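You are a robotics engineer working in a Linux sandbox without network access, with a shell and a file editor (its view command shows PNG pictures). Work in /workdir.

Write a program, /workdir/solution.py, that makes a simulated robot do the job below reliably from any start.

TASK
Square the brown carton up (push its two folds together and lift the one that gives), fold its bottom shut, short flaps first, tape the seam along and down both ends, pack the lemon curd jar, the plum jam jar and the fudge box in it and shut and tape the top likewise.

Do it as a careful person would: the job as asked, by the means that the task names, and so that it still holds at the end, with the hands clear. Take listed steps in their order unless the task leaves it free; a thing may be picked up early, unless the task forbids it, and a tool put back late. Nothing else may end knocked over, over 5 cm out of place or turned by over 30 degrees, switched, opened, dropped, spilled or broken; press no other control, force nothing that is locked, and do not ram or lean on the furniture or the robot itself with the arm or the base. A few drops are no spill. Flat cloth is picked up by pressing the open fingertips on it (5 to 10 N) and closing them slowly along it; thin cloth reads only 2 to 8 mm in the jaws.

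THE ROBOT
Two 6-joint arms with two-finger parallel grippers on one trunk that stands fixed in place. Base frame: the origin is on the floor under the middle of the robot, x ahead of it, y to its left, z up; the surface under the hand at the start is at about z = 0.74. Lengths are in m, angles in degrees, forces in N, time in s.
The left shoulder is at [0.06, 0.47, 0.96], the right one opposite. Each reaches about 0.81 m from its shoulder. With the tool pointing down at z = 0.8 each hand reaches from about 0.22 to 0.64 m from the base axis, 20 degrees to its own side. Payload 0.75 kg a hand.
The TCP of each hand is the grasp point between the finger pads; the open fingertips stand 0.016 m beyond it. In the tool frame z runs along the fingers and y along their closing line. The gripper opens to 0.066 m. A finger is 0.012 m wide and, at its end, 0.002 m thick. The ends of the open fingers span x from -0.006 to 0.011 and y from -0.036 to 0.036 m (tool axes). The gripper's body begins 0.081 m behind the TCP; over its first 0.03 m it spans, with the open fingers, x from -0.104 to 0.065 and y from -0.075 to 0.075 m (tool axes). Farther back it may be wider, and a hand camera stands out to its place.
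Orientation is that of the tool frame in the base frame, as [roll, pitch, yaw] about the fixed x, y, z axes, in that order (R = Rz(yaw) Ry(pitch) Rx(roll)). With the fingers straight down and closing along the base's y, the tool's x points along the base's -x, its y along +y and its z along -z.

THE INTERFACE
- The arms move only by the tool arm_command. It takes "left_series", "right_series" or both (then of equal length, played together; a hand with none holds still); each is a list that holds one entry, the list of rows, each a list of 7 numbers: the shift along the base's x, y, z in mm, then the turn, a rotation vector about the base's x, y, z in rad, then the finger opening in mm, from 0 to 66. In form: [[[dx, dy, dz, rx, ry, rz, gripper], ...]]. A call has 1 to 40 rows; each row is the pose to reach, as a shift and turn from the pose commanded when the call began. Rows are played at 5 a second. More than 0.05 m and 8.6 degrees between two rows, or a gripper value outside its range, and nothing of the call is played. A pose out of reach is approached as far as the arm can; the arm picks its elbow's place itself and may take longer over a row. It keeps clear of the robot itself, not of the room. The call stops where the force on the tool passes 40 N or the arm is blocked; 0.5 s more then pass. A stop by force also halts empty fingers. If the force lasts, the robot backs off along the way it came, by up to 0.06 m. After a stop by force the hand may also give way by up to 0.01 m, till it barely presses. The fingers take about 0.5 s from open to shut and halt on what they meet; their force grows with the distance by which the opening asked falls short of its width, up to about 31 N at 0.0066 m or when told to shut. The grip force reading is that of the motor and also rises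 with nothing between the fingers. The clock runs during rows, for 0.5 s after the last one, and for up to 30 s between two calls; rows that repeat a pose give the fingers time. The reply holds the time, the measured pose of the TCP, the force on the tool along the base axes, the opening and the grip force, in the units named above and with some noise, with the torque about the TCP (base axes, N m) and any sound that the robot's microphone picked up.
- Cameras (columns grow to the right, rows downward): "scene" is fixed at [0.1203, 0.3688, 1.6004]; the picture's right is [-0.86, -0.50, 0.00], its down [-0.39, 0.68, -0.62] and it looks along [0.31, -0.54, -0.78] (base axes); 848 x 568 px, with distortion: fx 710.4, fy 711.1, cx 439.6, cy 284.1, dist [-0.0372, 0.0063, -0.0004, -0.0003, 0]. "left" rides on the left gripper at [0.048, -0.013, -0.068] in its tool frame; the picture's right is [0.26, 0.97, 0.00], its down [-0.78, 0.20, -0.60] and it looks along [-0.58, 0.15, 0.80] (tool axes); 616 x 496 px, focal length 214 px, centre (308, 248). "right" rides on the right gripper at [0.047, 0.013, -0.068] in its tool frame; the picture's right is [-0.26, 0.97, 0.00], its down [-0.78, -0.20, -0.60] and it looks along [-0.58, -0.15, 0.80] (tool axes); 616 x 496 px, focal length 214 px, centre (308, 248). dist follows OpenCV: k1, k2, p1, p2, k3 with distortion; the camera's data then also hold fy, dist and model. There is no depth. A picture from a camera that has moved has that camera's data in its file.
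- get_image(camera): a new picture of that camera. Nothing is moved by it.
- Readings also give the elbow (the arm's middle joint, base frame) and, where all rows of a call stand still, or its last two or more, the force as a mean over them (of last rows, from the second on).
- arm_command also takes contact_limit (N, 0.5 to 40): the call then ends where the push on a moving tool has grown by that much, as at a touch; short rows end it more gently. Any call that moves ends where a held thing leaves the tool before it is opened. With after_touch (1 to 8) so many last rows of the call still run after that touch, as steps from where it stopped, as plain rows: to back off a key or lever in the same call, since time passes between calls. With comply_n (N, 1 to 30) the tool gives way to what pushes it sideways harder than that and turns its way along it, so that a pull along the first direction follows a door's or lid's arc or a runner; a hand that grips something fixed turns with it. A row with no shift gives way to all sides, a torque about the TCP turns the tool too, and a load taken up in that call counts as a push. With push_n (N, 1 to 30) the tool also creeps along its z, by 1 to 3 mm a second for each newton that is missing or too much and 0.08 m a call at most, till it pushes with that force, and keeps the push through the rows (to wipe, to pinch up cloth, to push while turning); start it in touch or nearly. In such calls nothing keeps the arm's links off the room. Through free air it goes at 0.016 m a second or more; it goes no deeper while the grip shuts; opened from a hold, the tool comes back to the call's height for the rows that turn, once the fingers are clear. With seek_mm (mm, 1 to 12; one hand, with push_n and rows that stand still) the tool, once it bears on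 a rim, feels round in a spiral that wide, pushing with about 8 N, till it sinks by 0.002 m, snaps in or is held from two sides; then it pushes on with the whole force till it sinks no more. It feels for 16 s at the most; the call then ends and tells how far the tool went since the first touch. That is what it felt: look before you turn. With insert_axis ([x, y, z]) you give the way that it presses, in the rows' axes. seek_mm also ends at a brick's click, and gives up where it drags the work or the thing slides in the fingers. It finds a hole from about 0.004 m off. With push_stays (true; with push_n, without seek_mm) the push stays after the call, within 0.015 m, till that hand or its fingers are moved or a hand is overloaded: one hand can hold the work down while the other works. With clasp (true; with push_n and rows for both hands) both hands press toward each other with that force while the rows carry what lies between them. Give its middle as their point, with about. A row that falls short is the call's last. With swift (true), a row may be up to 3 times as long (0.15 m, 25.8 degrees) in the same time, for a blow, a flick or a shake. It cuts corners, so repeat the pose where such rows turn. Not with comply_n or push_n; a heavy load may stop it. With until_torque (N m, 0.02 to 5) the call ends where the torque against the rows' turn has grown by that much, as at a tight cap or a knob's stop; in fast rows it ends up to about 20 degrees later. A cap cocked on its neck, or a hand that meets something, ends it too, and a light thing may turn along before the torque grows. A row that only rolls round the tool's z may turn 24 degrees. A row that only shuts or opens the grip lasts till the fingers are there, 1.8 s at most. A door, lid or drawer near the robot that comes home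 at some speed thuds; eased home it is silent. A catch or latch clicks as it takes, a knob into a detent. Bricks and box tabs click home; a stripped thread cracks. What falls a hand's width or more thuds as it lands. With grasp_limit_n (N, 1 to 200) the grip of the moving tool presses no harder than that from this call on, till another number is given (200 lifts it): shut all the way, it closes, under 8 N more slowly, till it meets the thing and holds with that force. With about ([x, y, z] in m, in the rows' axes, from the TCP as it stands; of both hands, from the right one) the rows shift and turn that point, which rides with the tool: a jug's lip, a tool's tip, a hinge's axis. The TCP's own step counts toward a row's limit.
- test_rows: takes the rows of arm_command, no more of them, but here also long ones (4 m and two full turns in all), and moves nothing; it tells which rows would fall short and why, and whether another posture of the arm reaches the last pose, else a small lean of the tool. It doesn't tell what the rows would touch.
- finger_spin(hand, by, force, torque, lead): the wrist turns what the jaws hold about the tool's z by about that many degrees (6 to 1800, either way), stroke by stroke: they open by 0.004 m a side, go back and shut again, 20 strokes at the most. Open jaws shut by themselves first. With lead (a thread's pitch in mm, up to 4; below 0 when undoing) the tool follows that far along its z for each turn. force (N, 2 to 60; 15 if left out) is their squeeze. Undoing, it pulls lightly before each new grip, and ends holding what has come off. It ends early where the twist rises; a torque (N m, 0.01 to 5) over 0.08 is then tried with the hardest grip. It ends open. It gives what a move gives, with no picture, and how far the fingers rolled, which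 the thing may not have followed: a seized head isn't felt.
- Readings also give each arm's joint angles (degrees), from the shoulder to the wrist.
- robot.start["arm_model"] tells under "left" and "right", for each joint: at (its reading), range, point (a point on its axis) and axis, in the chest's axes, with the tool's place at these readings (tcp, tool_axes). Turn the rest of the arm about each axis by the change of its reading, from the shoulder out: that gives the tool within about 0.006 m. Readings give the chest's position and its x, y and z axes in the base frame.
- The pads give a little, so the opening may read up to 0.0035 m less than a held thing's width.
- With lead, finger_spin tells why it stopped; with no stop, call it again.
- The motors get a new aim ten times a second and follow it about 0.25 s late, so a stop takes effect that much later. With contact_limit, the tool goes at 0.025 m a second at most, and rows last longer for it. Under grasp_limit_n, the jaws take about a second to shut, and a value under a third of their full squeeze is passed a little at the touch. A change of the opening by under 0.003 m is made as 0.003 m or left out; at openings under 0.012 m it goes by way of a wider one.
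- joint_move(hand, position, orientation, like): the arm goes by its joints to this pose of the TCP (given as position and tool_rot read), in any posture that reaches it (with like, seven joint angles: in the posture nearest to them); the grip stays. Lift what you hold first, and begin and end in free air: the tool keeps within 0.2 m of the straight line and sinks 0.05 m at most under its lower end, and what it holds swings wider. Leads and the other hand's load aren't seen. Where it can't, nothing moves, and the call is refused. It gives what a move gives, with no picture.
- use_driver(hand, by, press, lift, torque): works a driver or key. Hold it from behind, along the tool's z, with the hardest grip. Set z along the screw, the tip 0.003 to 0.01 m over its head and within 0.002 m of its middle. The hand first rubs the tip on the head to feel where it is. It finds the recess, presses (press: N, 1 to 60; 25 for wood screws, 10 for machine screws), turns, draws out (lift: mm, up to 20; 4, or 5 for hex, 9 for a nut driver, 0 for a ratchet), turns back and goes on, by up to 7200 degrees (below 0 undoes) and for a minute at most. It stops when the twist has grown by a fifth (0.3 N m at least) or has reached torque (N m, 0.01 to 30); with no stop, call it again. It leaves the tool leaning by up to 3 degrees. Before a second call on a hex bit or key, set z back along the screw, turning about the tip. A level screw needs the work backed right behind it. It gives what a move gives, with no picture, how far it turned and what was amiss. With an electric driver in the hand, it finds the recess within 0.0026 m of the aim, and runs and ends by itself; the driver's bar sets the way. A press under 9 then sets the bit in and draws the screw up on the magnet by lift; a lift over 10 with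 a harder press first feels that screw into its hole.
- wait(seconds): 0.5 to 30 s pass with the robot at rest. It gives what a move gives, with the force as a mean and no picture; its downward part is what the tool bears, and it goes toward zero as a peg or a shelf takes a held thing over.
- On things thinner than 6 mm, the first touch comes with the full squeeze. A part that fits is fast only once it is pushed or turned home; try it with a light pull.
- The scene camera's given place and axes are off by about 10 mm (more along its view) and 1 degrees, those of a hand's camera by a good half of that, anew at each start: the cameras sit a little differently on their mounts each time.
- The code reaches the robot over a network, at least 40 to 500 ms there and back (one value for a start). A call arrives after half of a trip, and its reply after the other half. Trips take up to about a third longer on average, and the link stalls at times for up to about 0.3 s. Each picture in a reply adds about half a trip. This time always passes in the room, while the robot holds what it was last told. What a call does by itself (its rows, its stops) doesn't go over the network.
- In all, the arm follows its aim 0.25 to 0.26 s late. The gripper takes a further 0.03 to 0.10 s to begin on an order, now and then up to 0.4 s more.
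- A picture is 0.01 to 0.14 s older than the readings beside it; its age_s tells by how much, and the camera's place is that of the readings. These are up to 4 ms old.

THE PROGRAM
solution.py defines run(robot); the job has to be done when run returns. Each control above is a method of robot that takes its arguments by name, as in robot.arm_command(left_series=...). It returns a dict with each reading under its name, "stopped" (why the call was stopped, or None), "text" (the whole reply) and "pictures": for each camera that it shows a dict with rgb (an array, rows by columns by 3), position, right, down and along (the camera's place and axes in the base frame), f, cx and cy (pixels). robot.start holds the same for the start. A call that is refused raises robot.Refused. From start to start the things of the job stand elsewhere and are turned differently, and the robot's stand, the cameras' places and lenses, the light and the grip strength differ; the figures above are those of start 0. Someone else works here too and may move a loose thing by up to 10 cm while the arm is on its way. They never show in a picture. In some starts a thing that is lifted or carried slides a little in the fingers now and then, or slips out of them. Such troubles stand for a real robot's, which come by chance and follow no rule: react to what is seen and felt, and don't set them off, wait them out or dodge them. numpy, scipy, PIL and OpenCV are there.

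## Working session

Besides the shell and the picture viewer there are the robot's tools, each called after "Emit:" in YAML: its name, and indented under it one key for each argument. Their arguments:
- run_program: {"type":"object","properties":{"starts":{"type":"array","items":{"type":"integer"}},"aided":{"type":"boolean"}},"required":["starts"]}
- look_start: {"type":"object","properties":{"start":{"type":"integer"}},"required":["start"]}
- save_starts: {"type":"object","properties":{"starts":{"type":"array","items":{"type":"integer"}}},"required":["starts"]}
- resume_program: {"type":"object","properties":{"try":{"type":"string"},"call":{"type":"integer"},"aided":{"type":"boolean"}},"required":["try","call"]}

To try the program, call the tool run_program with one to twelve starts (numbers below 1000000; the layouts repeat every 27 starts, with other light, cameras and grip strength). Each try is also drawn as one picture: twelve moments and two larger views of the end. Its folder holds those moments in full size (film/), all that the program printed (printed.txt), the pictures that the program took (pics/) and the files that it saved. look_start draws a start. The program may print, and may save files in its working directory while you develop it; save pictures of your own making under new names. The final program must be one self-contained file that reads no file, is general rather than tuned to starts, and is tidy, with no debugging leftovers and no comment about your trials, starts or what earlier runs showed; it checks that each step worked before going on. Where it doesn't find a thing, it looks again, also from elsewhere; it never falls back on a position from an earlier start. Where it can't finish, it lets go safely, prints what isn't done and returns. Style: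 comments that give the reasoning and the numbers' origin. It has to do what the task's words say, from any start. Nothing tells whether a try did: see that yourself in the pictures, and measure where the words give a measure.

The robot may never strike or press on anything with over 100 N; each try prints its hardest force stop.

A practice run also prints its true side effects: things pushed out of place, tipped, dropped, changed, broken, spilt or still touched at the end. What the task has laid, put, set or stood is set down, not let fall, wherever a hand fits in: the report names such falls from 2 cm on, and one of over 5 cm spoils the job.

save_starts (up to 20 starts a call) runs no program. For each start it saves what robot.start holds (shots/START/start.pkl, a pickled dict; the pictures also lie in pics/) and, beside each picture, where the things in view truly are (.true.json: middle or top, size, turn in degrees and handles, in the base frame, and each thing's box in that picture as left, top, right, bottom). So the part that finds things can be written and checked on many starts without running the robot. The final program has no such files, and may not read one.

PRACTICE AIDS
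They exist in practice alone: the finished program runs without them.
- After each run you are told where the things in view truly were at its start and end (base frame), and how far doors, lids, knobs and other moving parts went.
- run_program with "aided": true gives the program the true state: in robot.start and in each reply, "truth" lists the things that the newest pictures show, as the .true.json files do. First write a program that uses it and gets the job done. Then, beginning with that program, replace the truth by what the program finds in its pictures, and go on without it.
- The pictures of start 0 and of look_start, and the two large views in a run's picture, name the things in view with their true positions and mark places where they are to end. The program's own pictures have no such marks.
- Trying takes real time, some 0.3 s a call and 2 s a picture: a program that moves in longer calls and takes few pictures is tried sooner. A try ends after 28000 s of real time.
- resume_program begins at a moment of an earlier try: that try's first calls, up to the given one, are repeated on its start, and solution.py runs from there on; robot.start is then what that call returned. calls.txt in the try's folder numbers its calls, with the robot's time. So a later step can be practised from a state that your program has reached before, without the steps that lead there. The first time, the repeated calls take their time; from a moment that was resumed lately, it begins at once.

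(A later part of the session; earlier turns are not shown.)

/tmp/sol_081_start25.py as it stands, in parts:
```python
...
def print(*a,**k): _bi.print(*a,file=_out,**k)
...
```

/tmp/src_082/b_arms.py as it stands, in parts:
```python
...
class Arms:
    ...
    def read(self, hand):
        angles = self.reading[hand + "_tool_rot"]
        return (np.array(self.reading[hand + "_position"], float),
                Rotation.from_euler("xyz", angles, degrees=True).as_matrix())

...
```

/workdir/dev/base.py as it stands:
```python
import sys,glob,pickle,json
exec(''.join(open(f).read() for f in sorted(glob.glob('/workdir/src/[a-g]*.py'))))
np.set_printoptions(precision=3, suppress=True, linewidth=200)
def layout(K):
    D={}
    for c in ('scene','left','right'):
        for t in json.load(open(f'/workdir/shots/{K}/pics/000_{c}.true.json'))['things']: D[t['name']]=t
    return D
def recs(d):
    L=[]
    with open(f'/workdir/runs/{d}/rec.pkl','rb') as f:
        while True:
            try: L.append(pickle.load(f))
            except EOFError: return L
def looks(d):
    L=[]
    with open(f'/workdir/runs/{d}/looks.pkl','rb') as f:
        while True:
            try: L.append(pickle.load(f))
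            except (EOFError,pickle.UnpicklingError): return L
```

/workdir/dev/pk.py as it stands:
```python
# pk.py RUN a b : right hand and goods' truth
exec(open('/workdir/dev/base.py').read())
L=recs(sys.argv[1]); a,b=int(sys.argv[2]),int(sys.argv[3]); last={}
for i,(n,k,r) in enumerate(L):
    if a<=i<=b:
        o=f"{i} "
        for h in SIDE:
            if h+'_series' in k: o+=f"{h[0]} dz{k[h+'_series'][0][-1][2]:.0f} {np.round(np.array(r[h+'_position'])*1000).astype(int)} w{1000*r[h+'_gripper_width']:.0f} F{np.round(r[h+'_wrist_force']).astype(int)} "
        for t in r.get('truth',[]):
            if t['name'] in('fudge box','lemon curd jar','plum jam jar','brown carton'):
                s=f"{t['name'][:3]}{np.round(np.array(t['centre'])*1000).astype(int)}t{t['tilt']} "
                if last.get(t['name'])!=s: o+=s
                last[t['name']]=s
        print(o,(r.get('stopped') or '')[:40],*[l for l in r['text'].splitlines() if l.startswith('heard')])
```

Emit:
run_program:
  starts: [1,2,5,6,9,10]
  aided: true

```text
start 1: the program ran to its end; ended at 73 s after 41 calls; force stops 0; side effects: none; picture: runs/084_start1/film.png
truly, at the start (base frame, m): brown carton middle [0.43, -0.069, 0.742], turned -94.0 degrees; lemon curd jar middle [0.292, 0.128, 0.772], turned 56.0 degrees; brown carton inside top [0.388, -0.065, 0.818], turned -94.0 degrees; plum jam jar middle [0.575, 0.067, 0.772], turned -2.0 degrees; fudge box middle [0.52, 0.192, 0.757], turned 19.0 degrees; brown carton back bottom flap middle [0.333, -0.212, 0.751], turned to 0.0 degrees (shut 90.0, open 0.0); brown carton front bottom flap middle [0.344, -0.062, 0.742], turned to 0.0 degrees (shut 90.0, open 0.0); brown carton back wall middle [0.419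, -0.218, 0.751], turned to 178.0 degrees (shut 90.0, open 0.0); brown carton left bottom flap middle [0.35, -0.032, 0.748], turned to 0.0 degrees (shut 90.0, open 0.0); brown carton left wall middle [0.432, -0.039, 0.748], turned to 2.0 degrees (shut 90.0, open 0.0); brown carton back top flap middle [0.505, -0.225, 0.751], turned to 0.0 degrees (shut 90.0, open 0.0); brown carton front top flap middle [0.516, -0.075, 0.742], turned to 0.0 degrees (shut 90.0, open 0.0); brown carton left top flap middle [0.515, -0.045, 0.748], turned to 0.0 degrees (shut 90.0, open 0.0); red tape gun middle [0.464, -0.499, 0.769], turned 31.0 degrees
truly, at the end (base frame, m): brown carton middle [0.43, -0.069, 0.742], turned -94.0 degrees; lemon curd jar middle [0.289, 0.132, 0.766], turned -150.0 degrees; brown carton inside top [0.388, -0.065, 0.818], turned -94.0 degrees; plum jam jar middle [0.568, 0.056, 0.766], turned 89.0 degrees; fudge box middle [0.52, 0.192, 0.757], turned 19.0 degrees; brown carton left bottom flap middle [0.35, -0.032, 0.748], turned to 0.0 degrees (shut 90.0, open 0.0); brown carton front bottom flap middle [0.344, -0.062, 0.742], turned to 0.0 degrees (shut 90.0, open 0.0); brown carton left wall middle [0.432, -0.039, 0.748], turned to 2.0 degrees (shut 90.0, open 0.0); brown carton left top flap middle [0.515, -0.045, 0.748], turned to 0.0 degrees (shut 90.0, open 0.0); red tape gun middle [0.464, -0.499, 0.769], turned 31.0 degrees; brown carton front top flap middle [0.516, -0.075, 0.742], turned to 0.0 degrees (shut 90.0, open 0.0); brown carton back bottom flap middle [0.333, -0.212, 0.751], turned to 0.0 degrees (shut 90.0, open 0.0); brown carton back wall middle [0.419, -0.218, 0.751], turned to 178.0 degrees (shut 90.0, open 0.0); brown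 carton back top flap middle [0.505, -0.225, 0.751], turned to 0.0 degrees (shut 90.0, open 0.0)
truly, parts that move: brown carton back bottom flap turns from 90 (shut) to 0 (open) degrees: 0 at the start, 0 to 0 on the way, 0 at the end; brown carton front bottom flap turns from 90 (shut) to 0 (open) degrees: 0 at the start, 0 to 0 on the way, 0 at the end; brown carton back wall turns from 90 (shut) to 0 (open) degrees: 178 at the start, 178 to 178 on the way, 178 at the end; brown carton left bottom flap turns from 90 (shut) to 0 (open) degrees: 0 at the start, 0 to 0 on the way, 0 at the end; brown carton left wall turns from 90 (shut) to 0 (open) degrees: 2 at the start, 2 to 2 on the way, 2 at the end; brown carton back top flap turns from 90 (shut) to 0 (open) degrees: 0 at the start, 0 to 0 on the way, 0 at the end; brown carton front top flap turns from 90 (shut) to 0 (open) degrees: 0 at the start, 0 to 0 on the way, 0 at the end; brown carton left top flap turns from 90 (shut) to 0 (open) degrees: 0 at the start, 0 to 0 on the way, 0 at the end
<run_path>.Trouble: a pose was out of reach

start 2: the program ran to its end; ended at 354 s after 183 calls; force stops 0; side effects: none; picture: runs/084_start2/film.png
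truly, at the start (base frame, m): brown carton middle [0.448, -0.247, 0.742], turned -100.0 degrees; lemon curd jar middle [0.333, 0.067, 0.772], turned -86.0 degrees; brown carton inside top [0.407, -0.24, 0.818], turned -100.0 degrees; plum jam jar middle [0.444, 0.003, 0.772], turned -6.0 degrees; fudge box middle [0.425, 0.104, 0.757], turned -56.0 degrees; brown carton back bottom flap middle [0.338, -0.38, 0.751], turned to 0.0 degrees (shut 90.0, open 0.0); brown carton back wall middle [0.423, -0.395, 0.751], turned to 178.0 degrees (shut 90.0, open 0.0); brown carton right bottom flap middle [0.336, -0.41, 0.744], turned to -0.0 degrees (shut 90.0, open 0.0); brown carton front bottom flap middle [0.363, -0.232, 0.742], turned to 0.0 degrees (shut 90.0, open 0.0); brown carton left bottom flap middle [0.372, -0.203, 0.748], turned to 0.0 degrees (shut 90.0, open 0.0); brown carton left wall middle [0.454, -0.217, 0.748], turned to 2.0 degrees (shut 90.0, open 0.0); brown carton back top flap middle [0.508, -0.41, 0.751], turned to 0.0 degrees (shut 90.0, open 0.0); brown carton front top flap middle [0.533, -0.262, 0.742], turned to 0.0 degrees (shut 90.0, open 0.0); brown carton left top flap middle [0.535, -0.232, 0.748], turned to 0.0 degrees (shut 90.0, open 0.0); red tape gun middle [0.479, -0.612, 0.769], turned -5.0 degrees
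truly, at the end (base frame, m): brown carton middle [0.448, -0.247, 0.742], turned -100.0 degrees; lemon curd jar middle [0.32, -0.059, 0.766], turned -91.0 degrees; brown carton inside top [0.407, -0.24, 0.818], turned -100.0 degrees; plum jam jar middle [0.417, -0.823, 0.766], turned 0.0 degrees; fudge box middle [0.424, 0.104, 0.757], turned -57.0 degrees; brown carton back bottom flap middle [0.338, -0.38, 0.751], turned to 0.0 degrees (shut 90.0, open 0.0); brown carton right bottom flap middle [0.336, -0.41, 0.744], turned to -0.0 degrees (shut 90.0, open 0.0); brown carton back wall middle [0.423, -0.395, 0.751], turned to 178.0 degrees (shut 90.0, open 0.0); brown carton back top flap middle [0.508, -0.41, 0.751], turned to 0.0 degrees (shut 90.0, open 0.0); brown carton front bottom flap middle [0.363, -0.232, 0.742], turned to 0.0 degrees (shut 90.0, open 0.0); brown carton left bottom flap middle [0.372, -0.203, 0.748], turned to 0.0 degrees (shut 90.0, open 0.0); brown carton left wall middle [0.454, -0.217, 0.748], turned to 2.0 degrees (shut 90.0, open 0.0); red tape gun middle [0.479, -0.612, 0.769], turned -5.0 degrees; brown carton front top flap middle [0.533, -0.262, 0.742], turned to 0.0 degrees (shut 90.0, open 0.0); brown carton left top flap middle [0.535, -0.232, 0.748], turned to 0.0 degrees (shut 90.0, open 0.0)
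truly, parts that move: brown carton back bottom flap turns from 90 (shut) to 0 (open) degrees: 0 at the start, 0 to 0 on the way, 0 at the end; brown carton back wall turns from 90 (shut) to 0 (open) degrees: 178 at the start, 178 to 178 on the way, 178 at the end; brown carton right bottom flap turns from 90 (shut) to 0 (open) degrees: -0 at the start, -0 to -0 on the way, -0 at the end; brown carton front bottom flap turns from 90 (shut) to 0 (open) degrees: 0 at the start, 0 to 0 on the way, 0 at the end; brown carton left bottom flap turns from 90 (shut) to 0 (open) degrees: 0 at the start, 0 to 0 on the way, 0 at the end; brown carton left wall turns from 90 (shut) to 0 (open) degrees: 2 at the start, 2 to 2 on the way, 2 at the end; brown carton back top flap turns from 90 (shut) to 0 (open) degrees: 0 at the start, 0 to 0 on the way, 0 at the end; brown carton front top flap turns from 90 (shut) to 0 (open) degrees: 0 at the start, 0 to 0 on the way, 0 at the end

start 5: the program ran to its end; ended at 433 s after 297 calls; force stops 1, the hardest at 40 N; side effects: none; picture: runs/084_start5/film.png
truly, at the start (base frame, m): brown carton middle [0.428, -0.176, 0.742], turned -57.0 degrees; lemon curd jar middle [0.35, 0.118, 0.772], turned 63.0 degrees; brown carton inside top [0.392, -0.199, 0.818], turned -57.0 degrees; plum jam jar middle [0.597, 0.083, 0.772], turned 133.0 degrees; fudge box middle [0.328, 0.008, 0.757], turned 115.0 degrees; brown carton left top flap middle [0.481, -0.106, 0.748], turned to 0.0 degrees (shut 90.0, open 0.0); brown carton left wall middle [0.411, -0.151, 0.748], turned to 2.0 degrees (shut 90.0, open 0.0); brown carton back bottom flap middle [0.436, -0.349, 0.751], turned to 0.0 degrees (shut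 90.0, open 0.0); brown carton front top flap middle [0.5, -0.129, 0.742], turned to 0.0 degrees (shut 90.0, open 0.0); brown carton left bottom flap middle [0.342, -0.195, 0.748], turned to 0.0 degrees (shut 90.0, open 0.0); brown carton back wall middle [0.509, -0.302, 0.751], turned to 178.0 degrees (shut 90.0, open 0.0); brown carton front bottom flap middle [0.355, -0.223, 0.742], turned to 0.0 degrees (shut 90.0, open 0.0); brown carton right wall middle [0.525, -0.328, 0.744], turned to 2.0 degrees (shut 90.0, open 0.0); brown carton back top flap middle [0.581, -0.255, 0.751], turned to 0.0 degrees (shut 90.0, open 0.0); red tape gun middle [0.46, -0.53, 0.769], turned 28.0 degrees; brown carton right top flap middle [0.594, -0.283, 0.744], turned to -0.0 degrees (shut 90.0, open 0.0)
truly, at the end (base frame, m): brown carton middle [0.428, -0.176, 0.742], turned -57.0 degrees; lemon curd jar middle [0.456, -0.716, 0.772], turned -165.0 degrees; brown carton inside top [0.392, -0.199, 0.818], turned -57.0 degrees; plum jam jar middle [0.343, -0.718, 0.772], turned -15.0 degrees; fudge box middle [0.348, -0.825, 0.757], turned 0.0 degrees; red tape gun middle [0.46, -0.53, 0.769], turned 28.0 degrees; brown carton back bottom flap middle [0.436, -0.349, 0.751], turned to 0.0 degrees (shut 90.0, open 0.0)
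truly, parts that move: brown carton left top flap turns from 90 (shut) to 0 (open) degrees: 0 at the start, 0 to 0 on the way, 0 at the end; brown carton left wall turns from 90 (shut) to 0 (open) degrees: 2 at the start, 2 to 2 on the way, 2 at the end; brown carton back bottom flap turns from 90 (shut) to 0 (open) degrees: 0 at the start, 0 to 0 on the way, 0 at the end; brown carton front top flap turns from 90 (shut) to 0 (open) degrees: 0 at the start, 0 to 0 on the way, 0 at the end; brown carton left bottom flap turns from 90 (shut) to 0 (open) degrees: 0 at the start, 0 to 0 on the way, 0 at the end; brown carton back wall turns from 90 (shut) to 0 (open) degrees: 178 at the start, 178 to 178 on the way, 178 at the end; brown carton front bottom flap turns from 90 (shut) to 0 (open) degrees: 0 at the start, 0 to 0 on the way, 0 at the end; brown carton right wall turns from 90 (shut) to 0 (open) degrees: 2 at the start, 2 to 2 on the way, 2 at the end

start 6: the program ran to its end; ended at 65 s after 40 calls; force stops 0; side effects: none; picture: runs/084_start6/film.png
truly, at the start (base frame, m): brown carton middle [0.387, -0.139, 0.742], turned -61.0 degrees; lemon curd jar middle [0.57, 0.045, 0.772], turned 60.0 degrees; brown carton inside top [0.35, -0.159, 0.818], turned -61.0 degrees; plum jam jar middle [0.371, 0.114, 0.772], turned -91.0 degrees; fudge box middle [0.28, 0.083, 0.757], turned 89.0 degrees; brown carton left bottom flap middle [0.301, -0.153, 0.748], turned to 0.0 degrees (shut 90.0, open 0.0); brown carton front bottom flap middle [0.312, -0.181, 0.742], turned to 0.0 degrees (shut 90.0, open 0.0); brown carton left wall middle [0.372, -0.113, 0.748], turned to 2.0 degrees (shut 90.0, open 0.0); brown carton left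 top flap middle [0.444, -0.072, 0.748], turned to 0.0 degrees (shut 90.0, open 0.0); brown carton back bottom flap middle [0.385, -0.312, 0.751], turned to 0.0 degrees (shut 90.0, open 0.0); brown carton front top flap middle [0.462, -0.097, 0.742], turned to 0.0 degrees (shut 90.0, open 0.0); brown carton back wall middle [0.461, -0.269, 0.751], turned to 178.0 degrees (shut 90.0, open 0.0); brown carton right bottom flap middle [0.404, -0.336, 0.744], turned to -0.0 degrees (shut 90.0, open 0.0); brown carton right wall middle [0.475, -0.296, 0.744], turned to 2.0 degrees (shut 90.0, open 0.0); brown carton back top flap middle [0.536, -0.227, 0.751], turned to 0.0 degrees (shut 90.0, open 0.0); brown carton right top flap middle [0.547, -0.255, 0.744], turned to -0.0 degrees (shut 90.0, open 0.0)
truly, at the end (base frame, m): brown carton middle [0.387, -0.139, 0.742], turned -61.0 degrees; lemon curd jar middle [0.591, 0.056, 0.766], turned -149.0 degrees; brown carton inside top [0.35, -0.159, 0.818], turned -61.0 degrees; plum jam jar middle [0.378, 0.119, 0.766], turned 1.0 degrees; fudge box middle [0.28, 0.083, 0.757], turned 89.0 degrees; brown carton left top flap middle [0.444, -0.072, 0.748], turned to 0.0 degrees (shut 90.0, open 0.0); brown carton left wall middle [0.372, -0.113, 0.748], turned to 2.0 degrees (shut 90.0, open 0.0); brown carton front top flap middle [0.462, -0.097, 0.742], turned to 0.0 degrees (shut 90.0, open 0.0); red tape gun middle [0.521, -0.475, 0.769], turned 23.0 degrees; brown carton right bottom flap middle [0.404, -0.336, 0.744], turned to -0.0 degrees (shut 90.0, open 0.0); brown carton back bottom flap middle [0.385, -0.312, 0.751], turned to 0.0 degrees (shut 90.0, open 0.0); brown carton left bottom flap middle [0.301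, -0.153, 0.748], turned to 0.0 degrees (shut 90.0, open 0.0); brown carton right wall middle [0.475, -0.296, 0.744], turned to 2.0 degrees (shut 90.0, open 0.0); brown carton back wall middle [0.461, -0.269, 0.751], turned to 178.0 degrees (shut 90.0, open 0.0); brown carton front bottom flap middle [0.312, -0.181, 0.742], turned to 0.0 degrees (shut 90.0, open 0.0); brown carton right top flap middle [0.547, -0.255, 0.744], turned to -0.0 degrees (shut 90.0, open 0.0)
truly, parts that move: brown carton left bottom flap turns from 90 (shut) to 0 (open) degrees: 0 at the start, 0 to 0 on the way, 0 at the end; brown carton front bottom flap turns from 90 (shut) to 0 (open) degrees: 0 at the start, 0 to 0 on the way, 0 at the end; brown carton left wall turns from 90 (shut) to 0 (open) degrees: 2 at the start, 2 to 2 on the way, 2 at the end; brown carton left top flap turns from 90 (shut) to 0 (open) degrees: 0 at the start, 0 to 0 on the way, 0 at the end; brown carton back bottom flap turns from 90 (shut) to 0 (open) degrees: 0 at the start, 0 to 0 on the way, 0 at the end; brown carton front top flap turns from 90 (shut) to 0 (open) degrees: 0 at the start, 0 to 0 on the way, 0 at the end; brown carton back wall turns from 90 (shut) to 0 (open) degrees: 178 at the start, 178 to 178 on the way, 178 at the end; brown carton right bottom flap turns from 90 (shut) to 0 (open) degrees: -0 at the start, -0 to -0 on the way, -0 at the end
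<run_path>.Trouble: a pose was out of reach

start 9: the program ran to its end; ended at 282 s after 156 calls; force stops 1, the hardest at 40 N; side effects: none; picture: runs/084_start9/film.png
truly, at the start (base frame, m): brown carton middle [0.395, -0.143, 0.742], turned -77.0 degrees; lemon curd jar middle [0.343, 0.057, 0.772], turned -19.0 degrees; brown carton inside top [0.354, -0.152, 0.818], turned -77.0 degrees; plum jam jar middle [0.458, 0.06, 0.772], turned -75.0 degrees; fudge box middle [0.501, 0.159, 0.757], turned -50.0 degrees; brown carton back bottom flap middle [0.343, -0.308, 0.751], turned to 0.0 degrees (shut 90.0, open 0.0); brown carton back wall middle [0.428, -0.289, 0.751], turned to 178.0 degrees (shut 90.0, open 0.0); brown carton front bottom flap middle [0.311, -0.162, 0.742], turned to 0.0 degrees (shut 90.0, open 0.0); brown carton left bottom flap middle [0.308, -0.132, 0.748], turned to 0.0 degrees (shut 90.0, open 0.0); brown carton left wall middle [0.388, -0.114, 0.748], turned to 2.0 degrees (shut 90.0, open 0.0); brown carton right bottom flap middle [0.354, -0.337, 0.744], turned to -0.0 degrees (shut 90.0, open 0.0); brown carton right wall middle [0.434, -0.319, 0.744], turned to 2.0 degrees (shut 90.0, open 0.0); brown carton back top flap middle [0.512, -0.27, 0.751], turned to 0.0 degrees (shut 90.0, open 0.0); brown carton left top flap middle [0.469, -0.096, 0.748], turned to 0.0 degrees (shut 90.0, open 0.0); brown carton front top flap middle [0.479, -0.124, 0.742], turned to 0.0 degrees (shut 90.0, open 0.0); brown carton right top flap middle [0.515, -0.301, 0.744], turned to -0.0 degrees (shut 90.0, open 0.0)
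truly, at the end (base frame, m): brown carton middle [0.395, -0.143, 0.742], turned -77.0 degrees; lemon curd jar middle [0.476, -0.754, 0.772], turned -168.0 degrees; brown carton inside top [0.354, -0.152, 0.818], turned -77.0 degrees; plum jam jar middle [0.364, -0.864, 0.772], turned 109.0 degrees; fudge box middle [0.362, -0.754, 0.757], turned 179.0 degrees; red tape gun middle [0.455, -0.553, 0.769], turned -8.0 degrees; brown carton right bottom flap middle [0.354, -0.337, 0.744], turned to -0.0 degrees (shut 90.0, open 0.0)
truly, parts that move: brown carton back bottom flap turns from 90 (shut) to 0 (open) degrees: 0 at the start, 0 to 0 on the way, 0 at the end; brown carton back wall turns from 90 (shut) to 0 (open) degrees: 178 at the start, 178 to 178 on the way, 178 at the end; brown carton front bottom flap turns from 90 (shut) to 0 (open) degrees: 0 at the start, 0 to 0 on the way, 0 at the end; brown carton left bottom flap turns from 90 (shut) to 0 (open) degrees: 0 at the start, 0 to 0 on the way, 0 at the end; brown carton left wall turns from 90 (shut) to 0 (open) degrees: 2 at the start, 2 to 2 on the way, 2 at the end; brown carton right bottom flap turns from 90 (shut) to 0 (open) degrees: -0 at the start, -0 to -0 on the way, -0 at the end; brown carton right wall turns from 90 (shut) to 0 (open) degrees: 2 at the start, 2 to 2 on the way, 2 at the end; brown carton back top flap turns from 90 (shut) to 0 (open) degrees: 0 at the start, 0 to 0 on the way, 0 at the end

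start 10: the program ran to its end; ended at 67 s after 41 calls; force stops 0; side effects: none; picture: runs/084_start10/film.png
truly, at the start (base frame, m): brown carton middle [0.302, -0.083, 0.742], turned -58.0 degrees; lemon curd jar middle [0.454, 0.232, 0.772], turned -110.0 degrees; brown carton inside top [0.267, -0.106, 0.818], turned -58.0 degrees; plum jam jar middle [0.328, 0.16, 0.772], turned 36.0 degrees; fudge box middle [0.504, 0.11, 0.757], turned 46.0 degrees; brown carton left wall middle [0.286, -0.058, 0.748], turned to 2.0 degrees (shut 90.0, open 0.0); brown carton left top flap middle [0.356, -0.014, 0.748], turned to 0.0 degrees (shut 90.0, open 0.0); brown carton front top flap middle [0.375, -0.037, 0.742], turned to 0.0 degrees (shut 90.0, open 0.0); brown carton left bottom flap middle [0.216, -0.102, 0.748], turned to 0.0 degrees (shut 90.0, open 0.0); brown carton back wall middle [0.382, -0.21, 0.751], turned to 178.0 degrees (shut 90.0, open 0.0); brown carton front bottom flap middle [0.229, -0.13, 0.742], turned to 0.0 degrees (shut 90.0, open 0.0); brown carton back top flap middle [0.455, -0.164, 0.751], turned to 0.0 degrees (shut 90.0, open 0.0); brown carton back bottom flap middle [0.309, -0.256, 0.751], turned to 0.0 degrees (shut 90.0, open 0.0); brown carton right wall middle [0.398, -0.236, 0.744], turned to 2.0 degrees (shut 90.0, open 0.0); brown carton right top flap middle [0.468, -0.192, 0.744], turned to -0.0 degrees (shut 90.0, open 0.0); brown carton right bottom flap middle [0.329, -0.28, 0.744], turned to -0.0 degrees (shut 90.0, open 0.0)
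truly, at the end (base frame, m): brown carton middle [0.302, -0.083, 0.742], turned -58.0 degrees; lemon curd jar middle [0.457, 0.243, 0.766], turned 119.0 degrees; brown carton inside top [0.267, -0.106, 0.818], turned -58.0 degrees; plum jam jar middle [0.329, 0.149, 0.766], turned -179.0 degrees; fudge box middle [0.504, 0.11, 0.757], turned 46.0 degrees; brown carton left top flap middle [0.356, -0.014, 0.748], turned to 0.0 degrees (shut 90.0, open 0.0); brown carton front top flap middle [0.375, -0.037, 0.742], turned to 0.0 degrees (shut 90.0, open 0.0); brown carton left wall middle [0.286, -0.058, 0.748], turned to 2.0 degrees (shut 90.0, open 0.0); brown carton left bottom flap middle [0.216, -0.102, 0.748], turned to 0.0 degrees (shut 90.0, open 0.0); red tape gun middle [0.413, -0.504, 0.769], turned 3.0 degrees; brown carton front bottom flap middle [0.229, -0.13, 0.742], turned to 0.0 degrees (shut 90.0, open 0.0); brown carton right bottom flap middle [0.329, -0.28, 0.744], turned to -0.0 degrees (shut 90.0, open 0.0); brown carton right wall middle [0.398, -0.236, 0.744], turned to 2.0 degrees (shut 90.0, open 0.0); brown carton back top flap middle [0.455, -0.164, 0.751], turned to 0.0 degrees (shut 90.0, open 0.0); brown carton back bottom flap middle [0.309, -0.256, 0.751], turned to 0.0 degrees (shut 90.0, open 0.0); brown carton back wall middle [0.382, -0.21, 0.751], turned to 178.0 degrees (shut 90.0, open 0.0)
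truly, parts that move: brown carton left wall turns from 90 (shut) to 0 (open) degrees: 2 at the start, 2 to 2 on the way, 2 at the end; brown carton left top flap turns from 90 (shut) to 0 (open) degrees: 0 at the start, 0 to 0 on the way, 0 at the end; brown carton front top flap turns from 90 (shut) to 0 (open) degrees: 0 at the start, 0 to 0 on the way, 0 at the end; brown carton left bottom flap turns from 90 (shut) to 0 (open) degrees: 0 at the start, 0 to 0 on the way, 0 at the end; brown carton back wall turns from 90 (shut) to 0 (open) degrees: 178 at the start, 178 to 178 on the way, 178 at the end; brown carton front bottom flap turns from 90 (shut) to 0 (open) degrees: 0 at the start, 0 to 0 on the way, 0 at the end; brown carton back top flap turns from 90 (shut) to 0 (open) degrees: 0 at the start, 0 to 0 on the way, 0 at the end; brown carton back bottom flap turns from 90 (shut) to 0 (open) degrees: 0 at the start, 0 to 0 on the way, 0 at the end
<run_path>.Trouble: a pose was out of reach
```

```bash
cd /workdir; for s in 1 6 10; do echo == $s; grep "LAID\|TROUBLE\|Trouble\|trouble\|File" runs/084_start$s/out.txt | tail -9 | cut -c1-140;  python3 - <<E
exec(open('/workdir/dev/base.py').read())
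R=recs('084_start$s')
nm,kw,r=R[-1]; print([l for l in r['text'].splitlines() if 'reach' in l], list(kw), r['left_joint angles'],r['left_position'],r['left_tool_rot'])
E
done; for s in 2 5 9; do echo == $s; grep -v "look carton\|look gun" runs/084_start$s/out.txt | sed -n '/LAID second/,$p' | cut -c1-130 | head -70; done
```

```text
== 1
  File "solution.py", line 2196, in run
  File "solution.py", line 1999, in run
  File "solution.py", line 2136, in _work
  File "solution.py", line 320, in rise
  File "solution.py", line 258, in go
  File "solution.py", line 2082, in _traced
  File "solution.py", line 280, in play
    raise Trouble(stop or "a pose was out of reach")
<run_path>.Trouble: a pose was out of reach
['left hand out of reach, approached as far as the arm can: row 3 (row 3: joint 5 at its end (1 is at the shoulder); short by 0.004 m and 0.0 degrees)'] ['left_series'] [56.5, 46.2, 0.0, 54.9, -1.8, 125.2, -9.6] [0.2895, 0.1329, 0.9292] [-172.8, -45.7, 111.4]
== 6
  File "solution.py", line 2196, in run
  File "solution.py", line 1999, in run
  File "solution.py", line 2136, in _work
  File "solution.py", line 320, in rise
  File "solution.py", line 258, in go
  File "solution.py", line 2082, in _traced
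  File "solution.py", line 280, in play
    raise Trouble(stop or "a pose was out of reach")
<run_path>.Trouble: a pose was out of reach
['left hand out of reach, approached as far as the arm can: row 6 (row 6: joint 5 at its end (1 is at the shoulder); short by 0.017 m and 0.0 degrees)'] ['left_series'] [54.4, 46.9, 0.0, 35.7, -19.7, 125.3, -39.9] [0.3737, 0.1253, 0.9929] [-178.6, -33.1, 92.7]
== 10
  File "solution.py", line 2196, in run
  File "solution.py", line 1999, in run
  File "solution.py", line 2136, in _work
  File "solution.py", line 320, in rise
  File "solution.py", line 258, in go
  File "solution.py", line 2082, in _traced
  File "solution.py", line 280, in play
    raise Trouble(stop or "a pose was out of reach")
<run_path>.Trouble: a pose was out of reach
['left hand out of reach, approached as far as the arm can: row 5 (row 5: joint 5 at its end (1 is at the shoulder); short by 0.005 m and 0.0 degrees)'] ['left_series'] [60.1, 41.2, 0.0, 54.4, -29.5, 125.5, 141.7] [0.3349, 0.153, 0.9875] [-177.9, 49.6, -89.0]
== 2
LAID second jar left [ 0.33  -0.055  0.   ] 180 45
[51] look good fudge box lrlrlr s0.95 u1 [  0.422   0.11  -56.859] d[-2  6] 0 tilt 0 z 0.757
[51] NO good first jar lrlrlr s0.54 u9 [ 0.416 -0.773  0.   ] d[-1 50] 0 tilt 90 z 0.766
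[51] look good first jar lrlrlr s0.73 u5 [ 0.423 -0.827 91.926] d[ 6 -4] 0 tilt 90 z 0.766
[51] look good second jar lrlrlr s0.69 u10 [ 0.325 -0.051  0.   ] d[5 8] 0 tilt 90 z 0.766
[54] look good fudge box r s0.89 u0 [  0.428   0.106 -57.29 ] d[4 2] -0 tilt 0 z 0.757
[54] NO good second jar r s0.55 u0 [ 0.325 -0.065  0.   ] d[ 5 -6] 0 tilt 90 z 0.766
Trouble: the second jar is not to be seen
[65] look good fudge box lrlrlr s0.97 u1 [  0.423   0.108 -56.447] d[-1  4] 1 tilt 0 z 0.757
[65] NO good first jar lrlrlr s0.55 u9 [ 0.412 -0.771 91.926] d[-5 52] 0 tilt 90 z 0.766
[65] look good first jar lrlrlr s0.69 u4 [ 0.427 -0.828 92.843] d[10 -5] 0 tilt 90 z 0.766
[65] look good second jar lrlrlr s0.70 u8 [ 0.323 -0.056  0.   ] d[3 3] 0 tilt 90 z 0.766
[68] look good fudge box r s0.85 u0 [  0.428   0.107 -57.693] d[4 3] -1 tilt 0 z 0.757
[68] NO good second jar r s0.52 u0 [ 0.324 -0.065  0.   ] d[ 4 -6] 0 tilt 90 z 0.766
Trouble: the second jar is not to be seen
[79] look good fudge box lrlrlr s0.97 u1 [  0.422   0.104 -56.904] d[-2  0] 0 tilt 0 z 0.757
[79] NO good first jar lrlrlr s0.51 u10 [ 0.412 -0.77  92.843] d[-5 53] 0 tilt 90 z 0.766
[79] look good first jar lrlrlr s0.74 u4 [ 0.427 -0.827 92.325] d[10 -4] 0 tilt 90 z 0.766
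[79] look good second jar lrlrlr s0.72 u8 [ 0.323 -0.055  0.   ] d[3 4] 0 tilt 90 z 0.766
[82] look good fudge box r s0.87 u0 [  0.427   0.107 -56.814] d[3 3] 0 tilt 0 z 0.757
[82] NO good second jar r s0.54 u0 [ 0.325 -0.065  0.   ] d[ 5 -6] 0 tilt 90 z 0.766
Trouble: the second jar is not to be seen
[93] look good fudge box lrlrlr s0.95 u1 [  0.421   0.106 -57.074] d[-3  2] -0 tilt 0 z 0.757
[93] NO good first jar lrlrlr s0.54 u10 [ 0.417 -0.774 92.325] d[ 0 49] 0 tilt 90 z 0.766
[93] look good first jar lrlrlr s0.72 u3 [ 0.424 -0.826 92.332] d[ 7 -3] 0 tilt 90 z 0.766
[93] look good second jar lrlrlr s0.69 u7 [ 0.323 -0.054  0.   ] d[3 5] 0 tilt 90 z 0.766
[96] look good fudge box r s0.86 u0 [  0.428   0.105 -58.292] d[4 1] -1 tilt 0 z 0.757
[96] NO good second jar r s0.50 u0 [ 0.325 -0.063  0.   ] d[ 5 -4] 0 tilt 90 z 0.766
Trouble: the second jar is not to be seen
[107] look good fudge box lrlrlr s0.97 u1 [  0.422   0.107 -56.376] d[-2  3] 1 tilt 0 z 0.757
[107] NO good first jar lrlrlr s0.57 u8 [ 0.411 -0.772 92.332] d[-6 51] 0 tilt 90 z 0.766
[107] look good first jar lrlrlr s0.70 u3 [ 0.425 -0.828 92.539] d[ 8 -5] 0 tilt 90 z 0.766
[107] look good second jar lrlrlr s0.71 u7 [ 0.324 -0.058  0.   ] d[4 1] 0 tilt 90 z 0.766
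[110] look good fudge box r s0.70 u0 [  0.431   0.107 -57.086] d[7 3] -0 tilt 0 z 0.757
[110] NO good second jar r s0.52 u0 [ 0.326 -0.066  0.   ] d[ 6 -7] 0 tilt 90 z 0.766
Trouble: the second jar is not to be seen
[121] look good fudge box lrlrlr s0.97 u2 [  0.422   0.105 -57.147] d[-2  1] -0 tilt 0 z 0.757
[121] NO good first jar lrlrlr s0.54 u11 [ 0.41  -0.774 92.539] d[-7 49] 0 tilt 90 z 0.766
[121] look good first jar lrlrlr s0.72 u4 [ 0.425 -0.829 92.153] d[ 8 -6] 0 tilt 90 z 0.766
[121] look good second jar lrlrlr s0.69 u8 [ 0.322 -0.057  0.   ] d[2 2] 0 tilt 90 z 0.766
[124] look good fudge box r s0.87 u0 [  0.43    0.105 -58.226] d[6 1] -1 tilt 0 z 0.757
[124] NO good second jar r s0.52 u0 [ 0.325 -0.067  0.   ] d[ 5 -8] 0 tilt 90 z 0.766
Trouble: the second jar is not to be seen
[135] look good fudge box lrlrlr s0.95 u1 [  0.42    0.106 -56.77 ] d[-4  2] 0 tilt 0 z 0.757
[135] NO good first jar lrlrlr s0.55 u11 [ 0.415 -0.774 92.153] d[-2 49] 0 tilt 90 z 0.766
[135] look good first jar lrlrlr s0.73 u3 [ 0.423 -0.828 91.839] d[ 6 -5] 0 tilt 90 z 0.766
[135] look good second jar lrlrlr s0.70 u8 [ 0.323 -0.055  0.   ] d[3 4] 0 tilt 90 z 0.766
[138] look good fudge box r s0.88 u0 [  0.429   0.105 -57.444] d[5 1] -0 tilt 0 z 0.757
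[138] NO good second jar r s0.55 u0 [ 0.325 -0.067  0.   ] d[ 5 -8] 0 tilt 90 z 0.766
Trouble: the second jar is not to be seen
[149] look good fudge box lrlrlr s0.96 u0 [  0.421   0.105 -56.494] d[-3  1] 1 tilt 0 z 0.757
[149] NO good first jar lrlrlr s0.56 u9 [ 0.41  -0.773 91.839] d[-7 50] 0 tilt 90 z 0.766
[149] look good first jar lrlrlr s0.70 u3 [ 0.425 -0.83  92.315] d[ 8 -7] 0 tilt 90 z 0.766
[149] look good second jar lrlrlr s0.71 u7 [ 0.323 -0.058  0.   ] d[3 1] 0 tilt 90 z 0.766
[152] look good fudge box r s0.85 u0 [  0.429   0.105 -58.074] d[5 1] -1 tilt 0 z 0.757
[152] NO good second jar r s0.53 u0 [ 0.326 -0.067  0.   ] d[ 6 -8] 0 tilt 90 z 0.766
Trouble: the second jar is not to be seen
[163] look good fudge box lrlrlr s0.97 u1 [  0.421   0.103 -56.764] d[-3 -1] 0 tilt 0 z 0.757
[163] NO good first jar lrlrlr s0.53 u11 [ 0.409 -0.772 92.315] d[-8 51] 0 tilt 90 z 0.766
[163] look good first jar lrlrlr s0.75 u4 [ 0.425 -0.829 92.113] d[ 8 -6] 0 tilt 90 z 0.766
[163] look good second jar lrlrlr s0.69 u7 [ 0.322 -0.058  0.   ] d[2 1] 0 tilt 90 z 0.766
[166] look good fudge box r s0.82 u0 [  0.429   0.105 -57.705] d[5 1] -1 tilt 0 z 0.757
[166] NO good second jar r s0.56 u0 [ 0.325 -0.067  0.   ] d[ 5 -8] 0 tilt 90 z 0.766
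Trouble: the second jar is not to be seen
[177] look good fudge box lrlrlr s0.95 u1 [  0.421   0.106 -57.105] d[-3  2] -0 tilt 0 z 0.757
[177] NO good first jar lrlrlr s0.55 u9 [ 0.418 -0.774 92.113] d[ 1 49] 0 tilt 90 z 0.766
[177] look good first jar lrlrlr s0.73 u3 [ 0.423 -0.828 92.525] d[ 6 -5] 0 tilt 90 z 0.766
[177] look good second jar lrlrlr s0.72 u8 [ 0.323 -0.055  0.   ] d[3 4] 0 tilt 90 z 0.766
[180] look good fudge box r s0.86 u0 [  0.428   0.105 -57.557] d[4 1] -1 tilt 0 z 0.757
[180] NO good second jar r s0.53 u0 [ 0.325 -0.067  0.   ] d[ 5 -8] 0 tilt 90 z 0.766
== 5
LAID second jar left [0.361 0.136 0.   ] 150 45
[49] look good fudge box lrlrlr s0.97 u1 [  0.329   0.02  -65.376] d[ 1 12] -0 tilt 0 z 0.757
[49] look good first jar lrlrlr s0.65 u5 [0.555 0.096 0.   ] d[-48  15] 0 tilt 90 z 0.766
[49] look good second jar lrlrlr s0.63 u6 [0.342 0.138 0.   ] d[1 5] 0 tilt 90 z 0.766
[52] look good second jar r s0.62 u3 [0.333 0.093 0.   ] d[ -8 -40] 0 tilt 90 z 0.766
Trouble: the second jar is not where it was
[63] look good fudge box lrlrlr s0.97 u1 [  0.328   0.021 -64.727] d[ 0 13] 0 tilt 0 z 0.757
[63] look good first jar lrlrlr s0.64 u1 [0.55  0.101 0.   ] d[-53  20] 0 tilt 90 z 0.766
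[63] look good first jar lrlrlr s0.79 u4 [ 0.608  0.093 -4.675] d[ 5 12] 0 tilt 90 z 0.766
[63] look good second jar lrlrlr s0.63 u5 [0.341 0.139 0.   ] d[0 6] 0 tilt 90 z 0.766
[66] look good second jar r s0.67 u3 [0.334 0.098 0.   ] d[ -7 -35] 0 tilt 90 z 0.766
Trouble: the second jar is not where it was
[77] look good fudge box lrlrlr s0.97 u1 [  0.33    0.02  -64.732] d[ 2 12] 0 tilt 0 z 0.757
[77] look good first jar lrlrlr s0.67 u4 [  0.559   0.097 175.325] d[-44  16] 0 tilt 90 z 0.766
[77] look good second jar lrlrlr s0.62 u5 [0.343 0.135 0.   ] d[2 2] 0 tilt 90 z 0.766
[80] look good second jar r s0.63 u2 [0.337 0.098 0.   ] d[ -4 -35] 0 tilt 90 z 0.766
Trouble: the second jar is not where it was
[91] look good fudge box lrlrlr s0.96 u1 [  0.329   0.018 -64.607] d[ 1 10] 0 tilt 0 z 0.757
[91] look good first jar lrlrlr s0.67 u1 [  0.555   0.094 175.325] d[-48  13] 0 tilt 90 z 0.766
[91] look good first jar lrlrlr s0.79 u3 [  0.608   0.093 176.072] d[ 5 12] 0 tilt 90 z 0.766
[91] look good second jar lrlrlr s0.68 u5 [0.341 0.131 0.   ] d[ 0 -2] 0 tilt 90 z 0.766
[94] look good second jar r s0.62 u1 [0.334 0.096 0.   ] d[ -7 -37] 0 tilt 90 z 0.766
Trouble: the second jar is not where it was
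[105] look good fudge box lrlrlr s0.97 u1 [  0.329   0.021 -64.72 ] d[ 1 13] 0 tilt 0 z 0.757
[105] look good first jar lrlrlr s0.67 u4 [  0.556   0.098 176.072] d[-47  17] 0 tilt 90 z 0.766
[105] look good first jar lrlrlr s0.79 u0 [  0.613   0.091 175.661] d[10 10] 0 tilt 90 z 0.766
[105] NO good second jar lrlrlr s0.59 u6 [0.344 0.136 0.   ] d[3 3] 0 tilt 90 z 0.766
[105] look good second jar lrlrlr s0.86 u8 [  0.348   0.147 -29.775] d[ 7 14] 0 tilt 90 z 0.766
[108] look good second jar r s0.90 u4 [  0.343   0.149 -27.846] d[ 2 16] 0 tilt 90 z 0.766
[108] look good fudge box r s0.88 u0 [  0.331   0.015 -64.691] d[3 7] 0 tilt 0 z 0.757
[110] look good second jar r s0.86 u0 [  0.342   0.153 154.475] d[ 1 20] 0 tilt 90 z 0.766
[110] look good fudge box r s0.91 u0 [  0.331   0.014 -64.778] d[3 6] 0 tilt 0 z 0.757
[129] look good fudge box r s0.92 u0 [  0.361  -0.825 179.521] d[13  0] -0 tilt 0 z 0.757
[131] look good second jar l s0.72 u2 [  0.347   0.133 148.162] d[6 0] 0 tilt 90 z 0.766
[136] TROUBLE in ['pick', 'move_good', 'clear_goods'] 1148 stopped in row 3 (left hand): the force on the tool passed its limit at
Trouble: stopped in row 3 (left hand): the force on the tool passed its limit at 40 N (the readings are from after the stop); the 
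[147] look good fudge box lrlrlr s0.75 u4 [  0.364  -0.824 179.831] d[16  1] -0 tilt 0 z 0.757
[147] look good first jar lrlrlr s0.70 u5 [  0.562   0.093 175.661] d[-41  12] 0 tilt 90 z 0.766
[147] NO good second jar lrlrlr s0.60 u3 [  0.348   0.137 148.162] d[6 1] 0 tilt 90 z 0.766
[147] look good second jar lrlrlr s0.88 u2 [  0.35    0.147 143.954] d[ 8 11] 0 tilt 90 z 0.766
[149] look good first jar l s0.79 u8 [  0.582   0.078 175.661] d[-21  -3] 0 tilt 90 z 0.766
[149] look good second jar l s0.80 u2 [  0.349   0.134 -37.638] d[ 7 -2] 0 tilt 90 z 0.766
[151] look good second jar l s0.81 u1 [  0.349   0.136 141.992] d[7 0] 0 tilt 90 z 0.766
[166] look good second jar l s0.81 u2 [  0.334  -0.018 136.091] d[ 4 -1] 0 tilt 90 z 0.766
[168] look good second jar l s0.80 u0 [  0.333  -0.017 135.526] d[3 0] 0 tilt 90 z 0.766
[185] look good second jar l s0.88 u1 [  0.325  -0.007 -90.   ] d[-4 -3] 0 tilt 0 z 0.772
[188] look good second jar r s0.83 u4 [  0.34    0.005 -90.   ] d[11  9] 0 tilt 0 z 0.772
[190] look good second jar r s0.83 u0 [  0.339   0.003 -90.   ] d[10  7] 0 tilt 0 z 0.772
[205] look good fudge box r s0.91 u0 [  0.359  -0.828 179.12 ] d[11 -3] -1 tilt 0 z 0.757
[205] look good second jar r s0.83 u2 [  0.471  -0.72  180.   ] d[15 -4] 0 tilt 0 z 0.772
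[207] NO good first jar l s0.45 u1 [  0.555   0.087 175.661] d[-48   6] 0 tilt 90 z 0.766
Trouble: the first jar is not to be seen
[218] look good fudge box lrlrlr s0.81 u4 [  0.356  -0.825 179.743] d[8 0] -0 tilt 0 z 0.757
[218] look good first jar lrlrlr s0.67 u2 [  0.557   0.087 175.661] d[-46   6] 0 tilt 90 z 0.766
[218] look good second jar lrlrlr s0.94 u5 [  0.47   -0.718 180.   ] d[14 -2] 0 tilt 0 z 0.772
[220] NO good first jar l s0.43 u0 [  0.549   0.086 175.661] d[-54   5] 0 tilt 90 z 0.766
Trouble: the first jar is not to be seen
[231] look good fudge box lrlrlr s0.75 u3 [  0.358  -0.828 180.039] d[10 -3] 0 tilt 0 z 0.757
[231] look good first jar lrlrlr s0.70 u1 [  0.561   0.089 175.661] d[-42   8] 0 tilt 90 z 0.766
[231] look good second jar lrlrlr s0.94 u4 [  0.472  -0.72  180.   ] d[16 -4] 0 tilt 0 z 0.772
[233] NO good first jar l s0.46 u0 [  0.55    0.083 175.661] d[-53   2] 0 tilt 90 z 0.766
Trouble: the first jar is not to be seen
[244] look good fudge box lrlrlr s0.74 u3 [   0.36    -0.828 -180.629] d[12 -3] -1 tilt 0 z 0.757
[244] look good first jar lrlrlr s0.68 u1 [  0.561   0.087 175.661] d[-42   6] 0 tilt 90 z 0.766
[244] look good second jar lrlrlr s0.94 u5 [  0.474  -0.72  180.   ] d[18 -4] 0 tilt 0 z 0.772
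[246] NO good first jar l s0.45 u0 [  0.55    0.083 175.661] d[-53   2] 0 tilt 90 z 0.766
Trouble: the first jar is not to be seen
[257] look good fudge box lrlrlr s0.76 u4 [  0.359  -0.826 179.81 ] d[11 -1] -0 tilt 0 z 0.757
[257] look good first jar lrlrlr s0.66 u1 [  0.559   0.086 175.661] d[-44   5] 0 tilt 90 z 0.766
[257] look good first jar lrlrlr s0.78 u3 [  0.609   0.085 176.029] d[6 4] 0 tilt 90 z 0.766
== 9
LAID second jar left [0.352 0.051 0.   ] 60 45
[52] look good fudge box lrlrlr s0.97 u1 [  0.506   0.158 -50.079] d[ 5 -1] -0 tilt 0 z 0.757
[52] NO good first jar lrlrlr s0.47 u9 [ 0.425 -0.718  0.   ] d[-7 47] 0 tilt 90 z 0.766
[52] look good first jar lrlrlr s0.77 u7 [ 0.433 -0.774 89.982] d[ 1 -9] 0 tilt 90 z 0.766
[52] NO good second jar lrlrlr s0.60 u18 [0.348 0.059 0.   ] d[-1  2] 0 tilt 90 z 0.766
[52] look good second jar lrlrlr s0.81 u2 [ 0.352  0.057 59.756] d[3 0] 0 tilt 90 z 0.766
[55] look good first jar r s0.79 u1 [ 0.431 -0.77  91.012] d[-1 -5] 0 tilt 90 z 0.766
[73] look good first jar r s0.86 u7 [   0.362   -0.867 -105.   ] d[-2 -3] 0 tilt 0 z 0.772
[75] look good fudge box l s0.92 u0 [  0.507   0.158 -50.078] d[ 6 -1] -0 tilt 0 z 0.757
[75] look good second jar l s0.81 u0 [ 0.351  0.057 59.141] d[2 0] 0 tilt 90 z 0.766
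[82] TROUBLE in ['pick', 'move_good', 'clear_goods'] 1156 stopped in row 6 (left hand): the held thing left the tool; the commande
Trouble: stopped in row 6 (left hand): the held thing left the tool; the commanded pose is now the measured one
[84] TROUBLE in ['let_go', 'work'] 1965 stopped in row 1 (left hand): the force on the tool passed its limit at 40 N (the readings
Trouble: stopped in row 1 (left hand): the force on the tool passed its limit at 40 N (the readings are from after the stop); the 
[95] look good fudge box lrlrlr s0.97 u2 [  0.509   0.155 -49.643] 
[95] look good first jar lrlrlr s0.91 u5 [   0.363   -0.873 -105.   ] 
[95] look good second jar lrlrlr s0.90 u1 [ 0.349  0.073 59.141] 
[98] look good fudge box r s0.77 u2 [  0.503   0.156 -49.989] 
[98] look good second jar r s0.83 u0 [ 0.345  0.071 59.141] 
[100] NO good fudge box r s0.49 u2 [  0.485   0.134 -47.54 ] 
[100] look good second jar r s0.78 u0 [ 0.347  0.07  59.141] 
[116] look good first jar r s0.81 u6 [   0.356   -0.877 -105.   ] d[ -8 -13] 0 tilt 0 z 0.772
[116] look good second jar r s0.82 u1 [  0.473  -0.758 -45.   ] d[-3 -4] 0 tilt 180 z 0.772
[118] look good fudge box l s0.92 u0 [  0.507   0.155 -49.788] d[ 6 -4] 0 tilt 0 z 0.757
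[120] look good fudge box l s0.91 u0 [  0.506   0.156 -49.859] d[ 5 -3] 0 tilt 0 z 0.757
[135] look good fudge box l s0.92 u0 [  0.33    0.009 -79.047] d[ 4 -3] -0 tilt 0 z 0.757
[138] look good fudge box r s0.91 u1 [  0.326   0.009 -78.828] d[ 0 -3] 0 tilt 0 z 0.757
[140] look good fudge box r s0.89 u1 [  0.328   0.006 -79.015] d[ 2 -6] -0 tilt 0 z 0.757
[156] look good first jar r s0.72 u1 [   0.361   -0.863 -105.   ] d[-3  1] 0 tilt 0 z 0.772
[156] look good second jar r s0.78 u4 [  0.472  -0.758 -45.   ] d[-4 -4] 0 tilt 180 z 0.772
[156] look good fudge box r s0.92 u0 [  0.363  -0.76  178.784] d[ 1 -6] -0 tilt 0 z 0.757
CLEARED
END {} 281.7 {'left': array([ 0.351, -0.028,  0.   , -0.376, -0.105, -1.279, -1.968]), 'right': array([ 1.593, -0.816,  0.   ,  0.
```

```bash
cd /workdir; python3 dev/pk.py 084_start9 75 86 | cut -c1-230; python3 dev/pk.py 084_start5 131 138 | cut -c1-230; grep -n "rise(" src/*.py | cut -c1-140
```

```text
75 bro[ 395 -143  742]t0 lem[349  57 766]t90 plu[ 364 -864  772]t0 fud[501 159 757]t0  
76 l dz-18 [350  61 873] w66 F[0 0 3]  
77 l dz-60 [350  60 815] w66 F[1 1 3]  
78 l dz-11 [349  60 803] w66 F[1 1 3]  
79 l dz-35 [346  60 767] w66 F[-1  1  2]  
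80 l dz2 [348  60 766] w66 F[-6  4  3]  
81 l dz0 [348  60 766] w51 F[-3  3  2] lem[347  58 766]t90  
82 l dz114 [348  63 856] w29 F[-1  0  0] lem[350  67 772]t180  stopped in row 6 (left hand): the held t
83 l dz-90 [359  36 820] w0 F[-5  0 37] lem[351  62 777]t167  
84 l dz0 [369  39 822] w45 F[ 1 -1 -3] lem[342  72 773]t178  stopped in row 1 (left hand): the force 
85 l dz26 [375  60 840] w66 F[ 7 -5 -5] r dz29 [ 363 -841  872] w66 F[ 7 -4 -4]  
86 l dz183 [ 380   62 1018] w66 F[ 0 -2 -4] r dz131 [ 368 -842  998] w66 F[ 1 -1 -4]  
131 bro[ 428 -176  742]t0 lem[341 133 766]t90 plu[603  81 766]t90 fud[ 348 -825  757]t0  
132 l dz-31 [340 143 849] w66 F[ 4 -6 -4]  
133 l dz-61 [339 148 797] w66 F[ 0 -1  3]  
134 l dz-13 [338 149 782] w66 F[-1  0  4] lem[341 134 766]t90  
135 l dz2 [338 150 782] w66 F[-3  4  2]  
136 l dz-35 [339 152 756] w66 F[-1 -1  1] lem[343 136 766]t90  stopped in row 3 (left hand): the force 
137 l dz28 [318 166 781] w66 F[ 3 -4 -6] r dz40 [ 350 -815  874] w66 F[ 0  0 -5] lem[342 136 766]t90  
138 l dz233 [ 319  147 1008] w66 F[ 0  0 -4] r dz141 [ 353 -822 1016] w66 F[ 1  0 -4]  
src/b_arms.py:227:    def rise(self, height, hands=SIDE):
src/g1_goods.py:149:                self.arms.rise(CLEAR, [hand])
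src/g2_former.py:185:        self.arms.rise(CLEAR)
src/g2_former.py:206:        self.arms.rise(CLEAR)
src/g4_taper.py:105:            arms.rise(self.top + 0.07, ["left"])
src/g4_taper.py:206:        arms.rise(0.9, ["right"])
src/g4_taper.py:246:            self.arms.rise(1.04)
src/g5_job.py:64:        arms.rise(CLEAR + 0.04)
```

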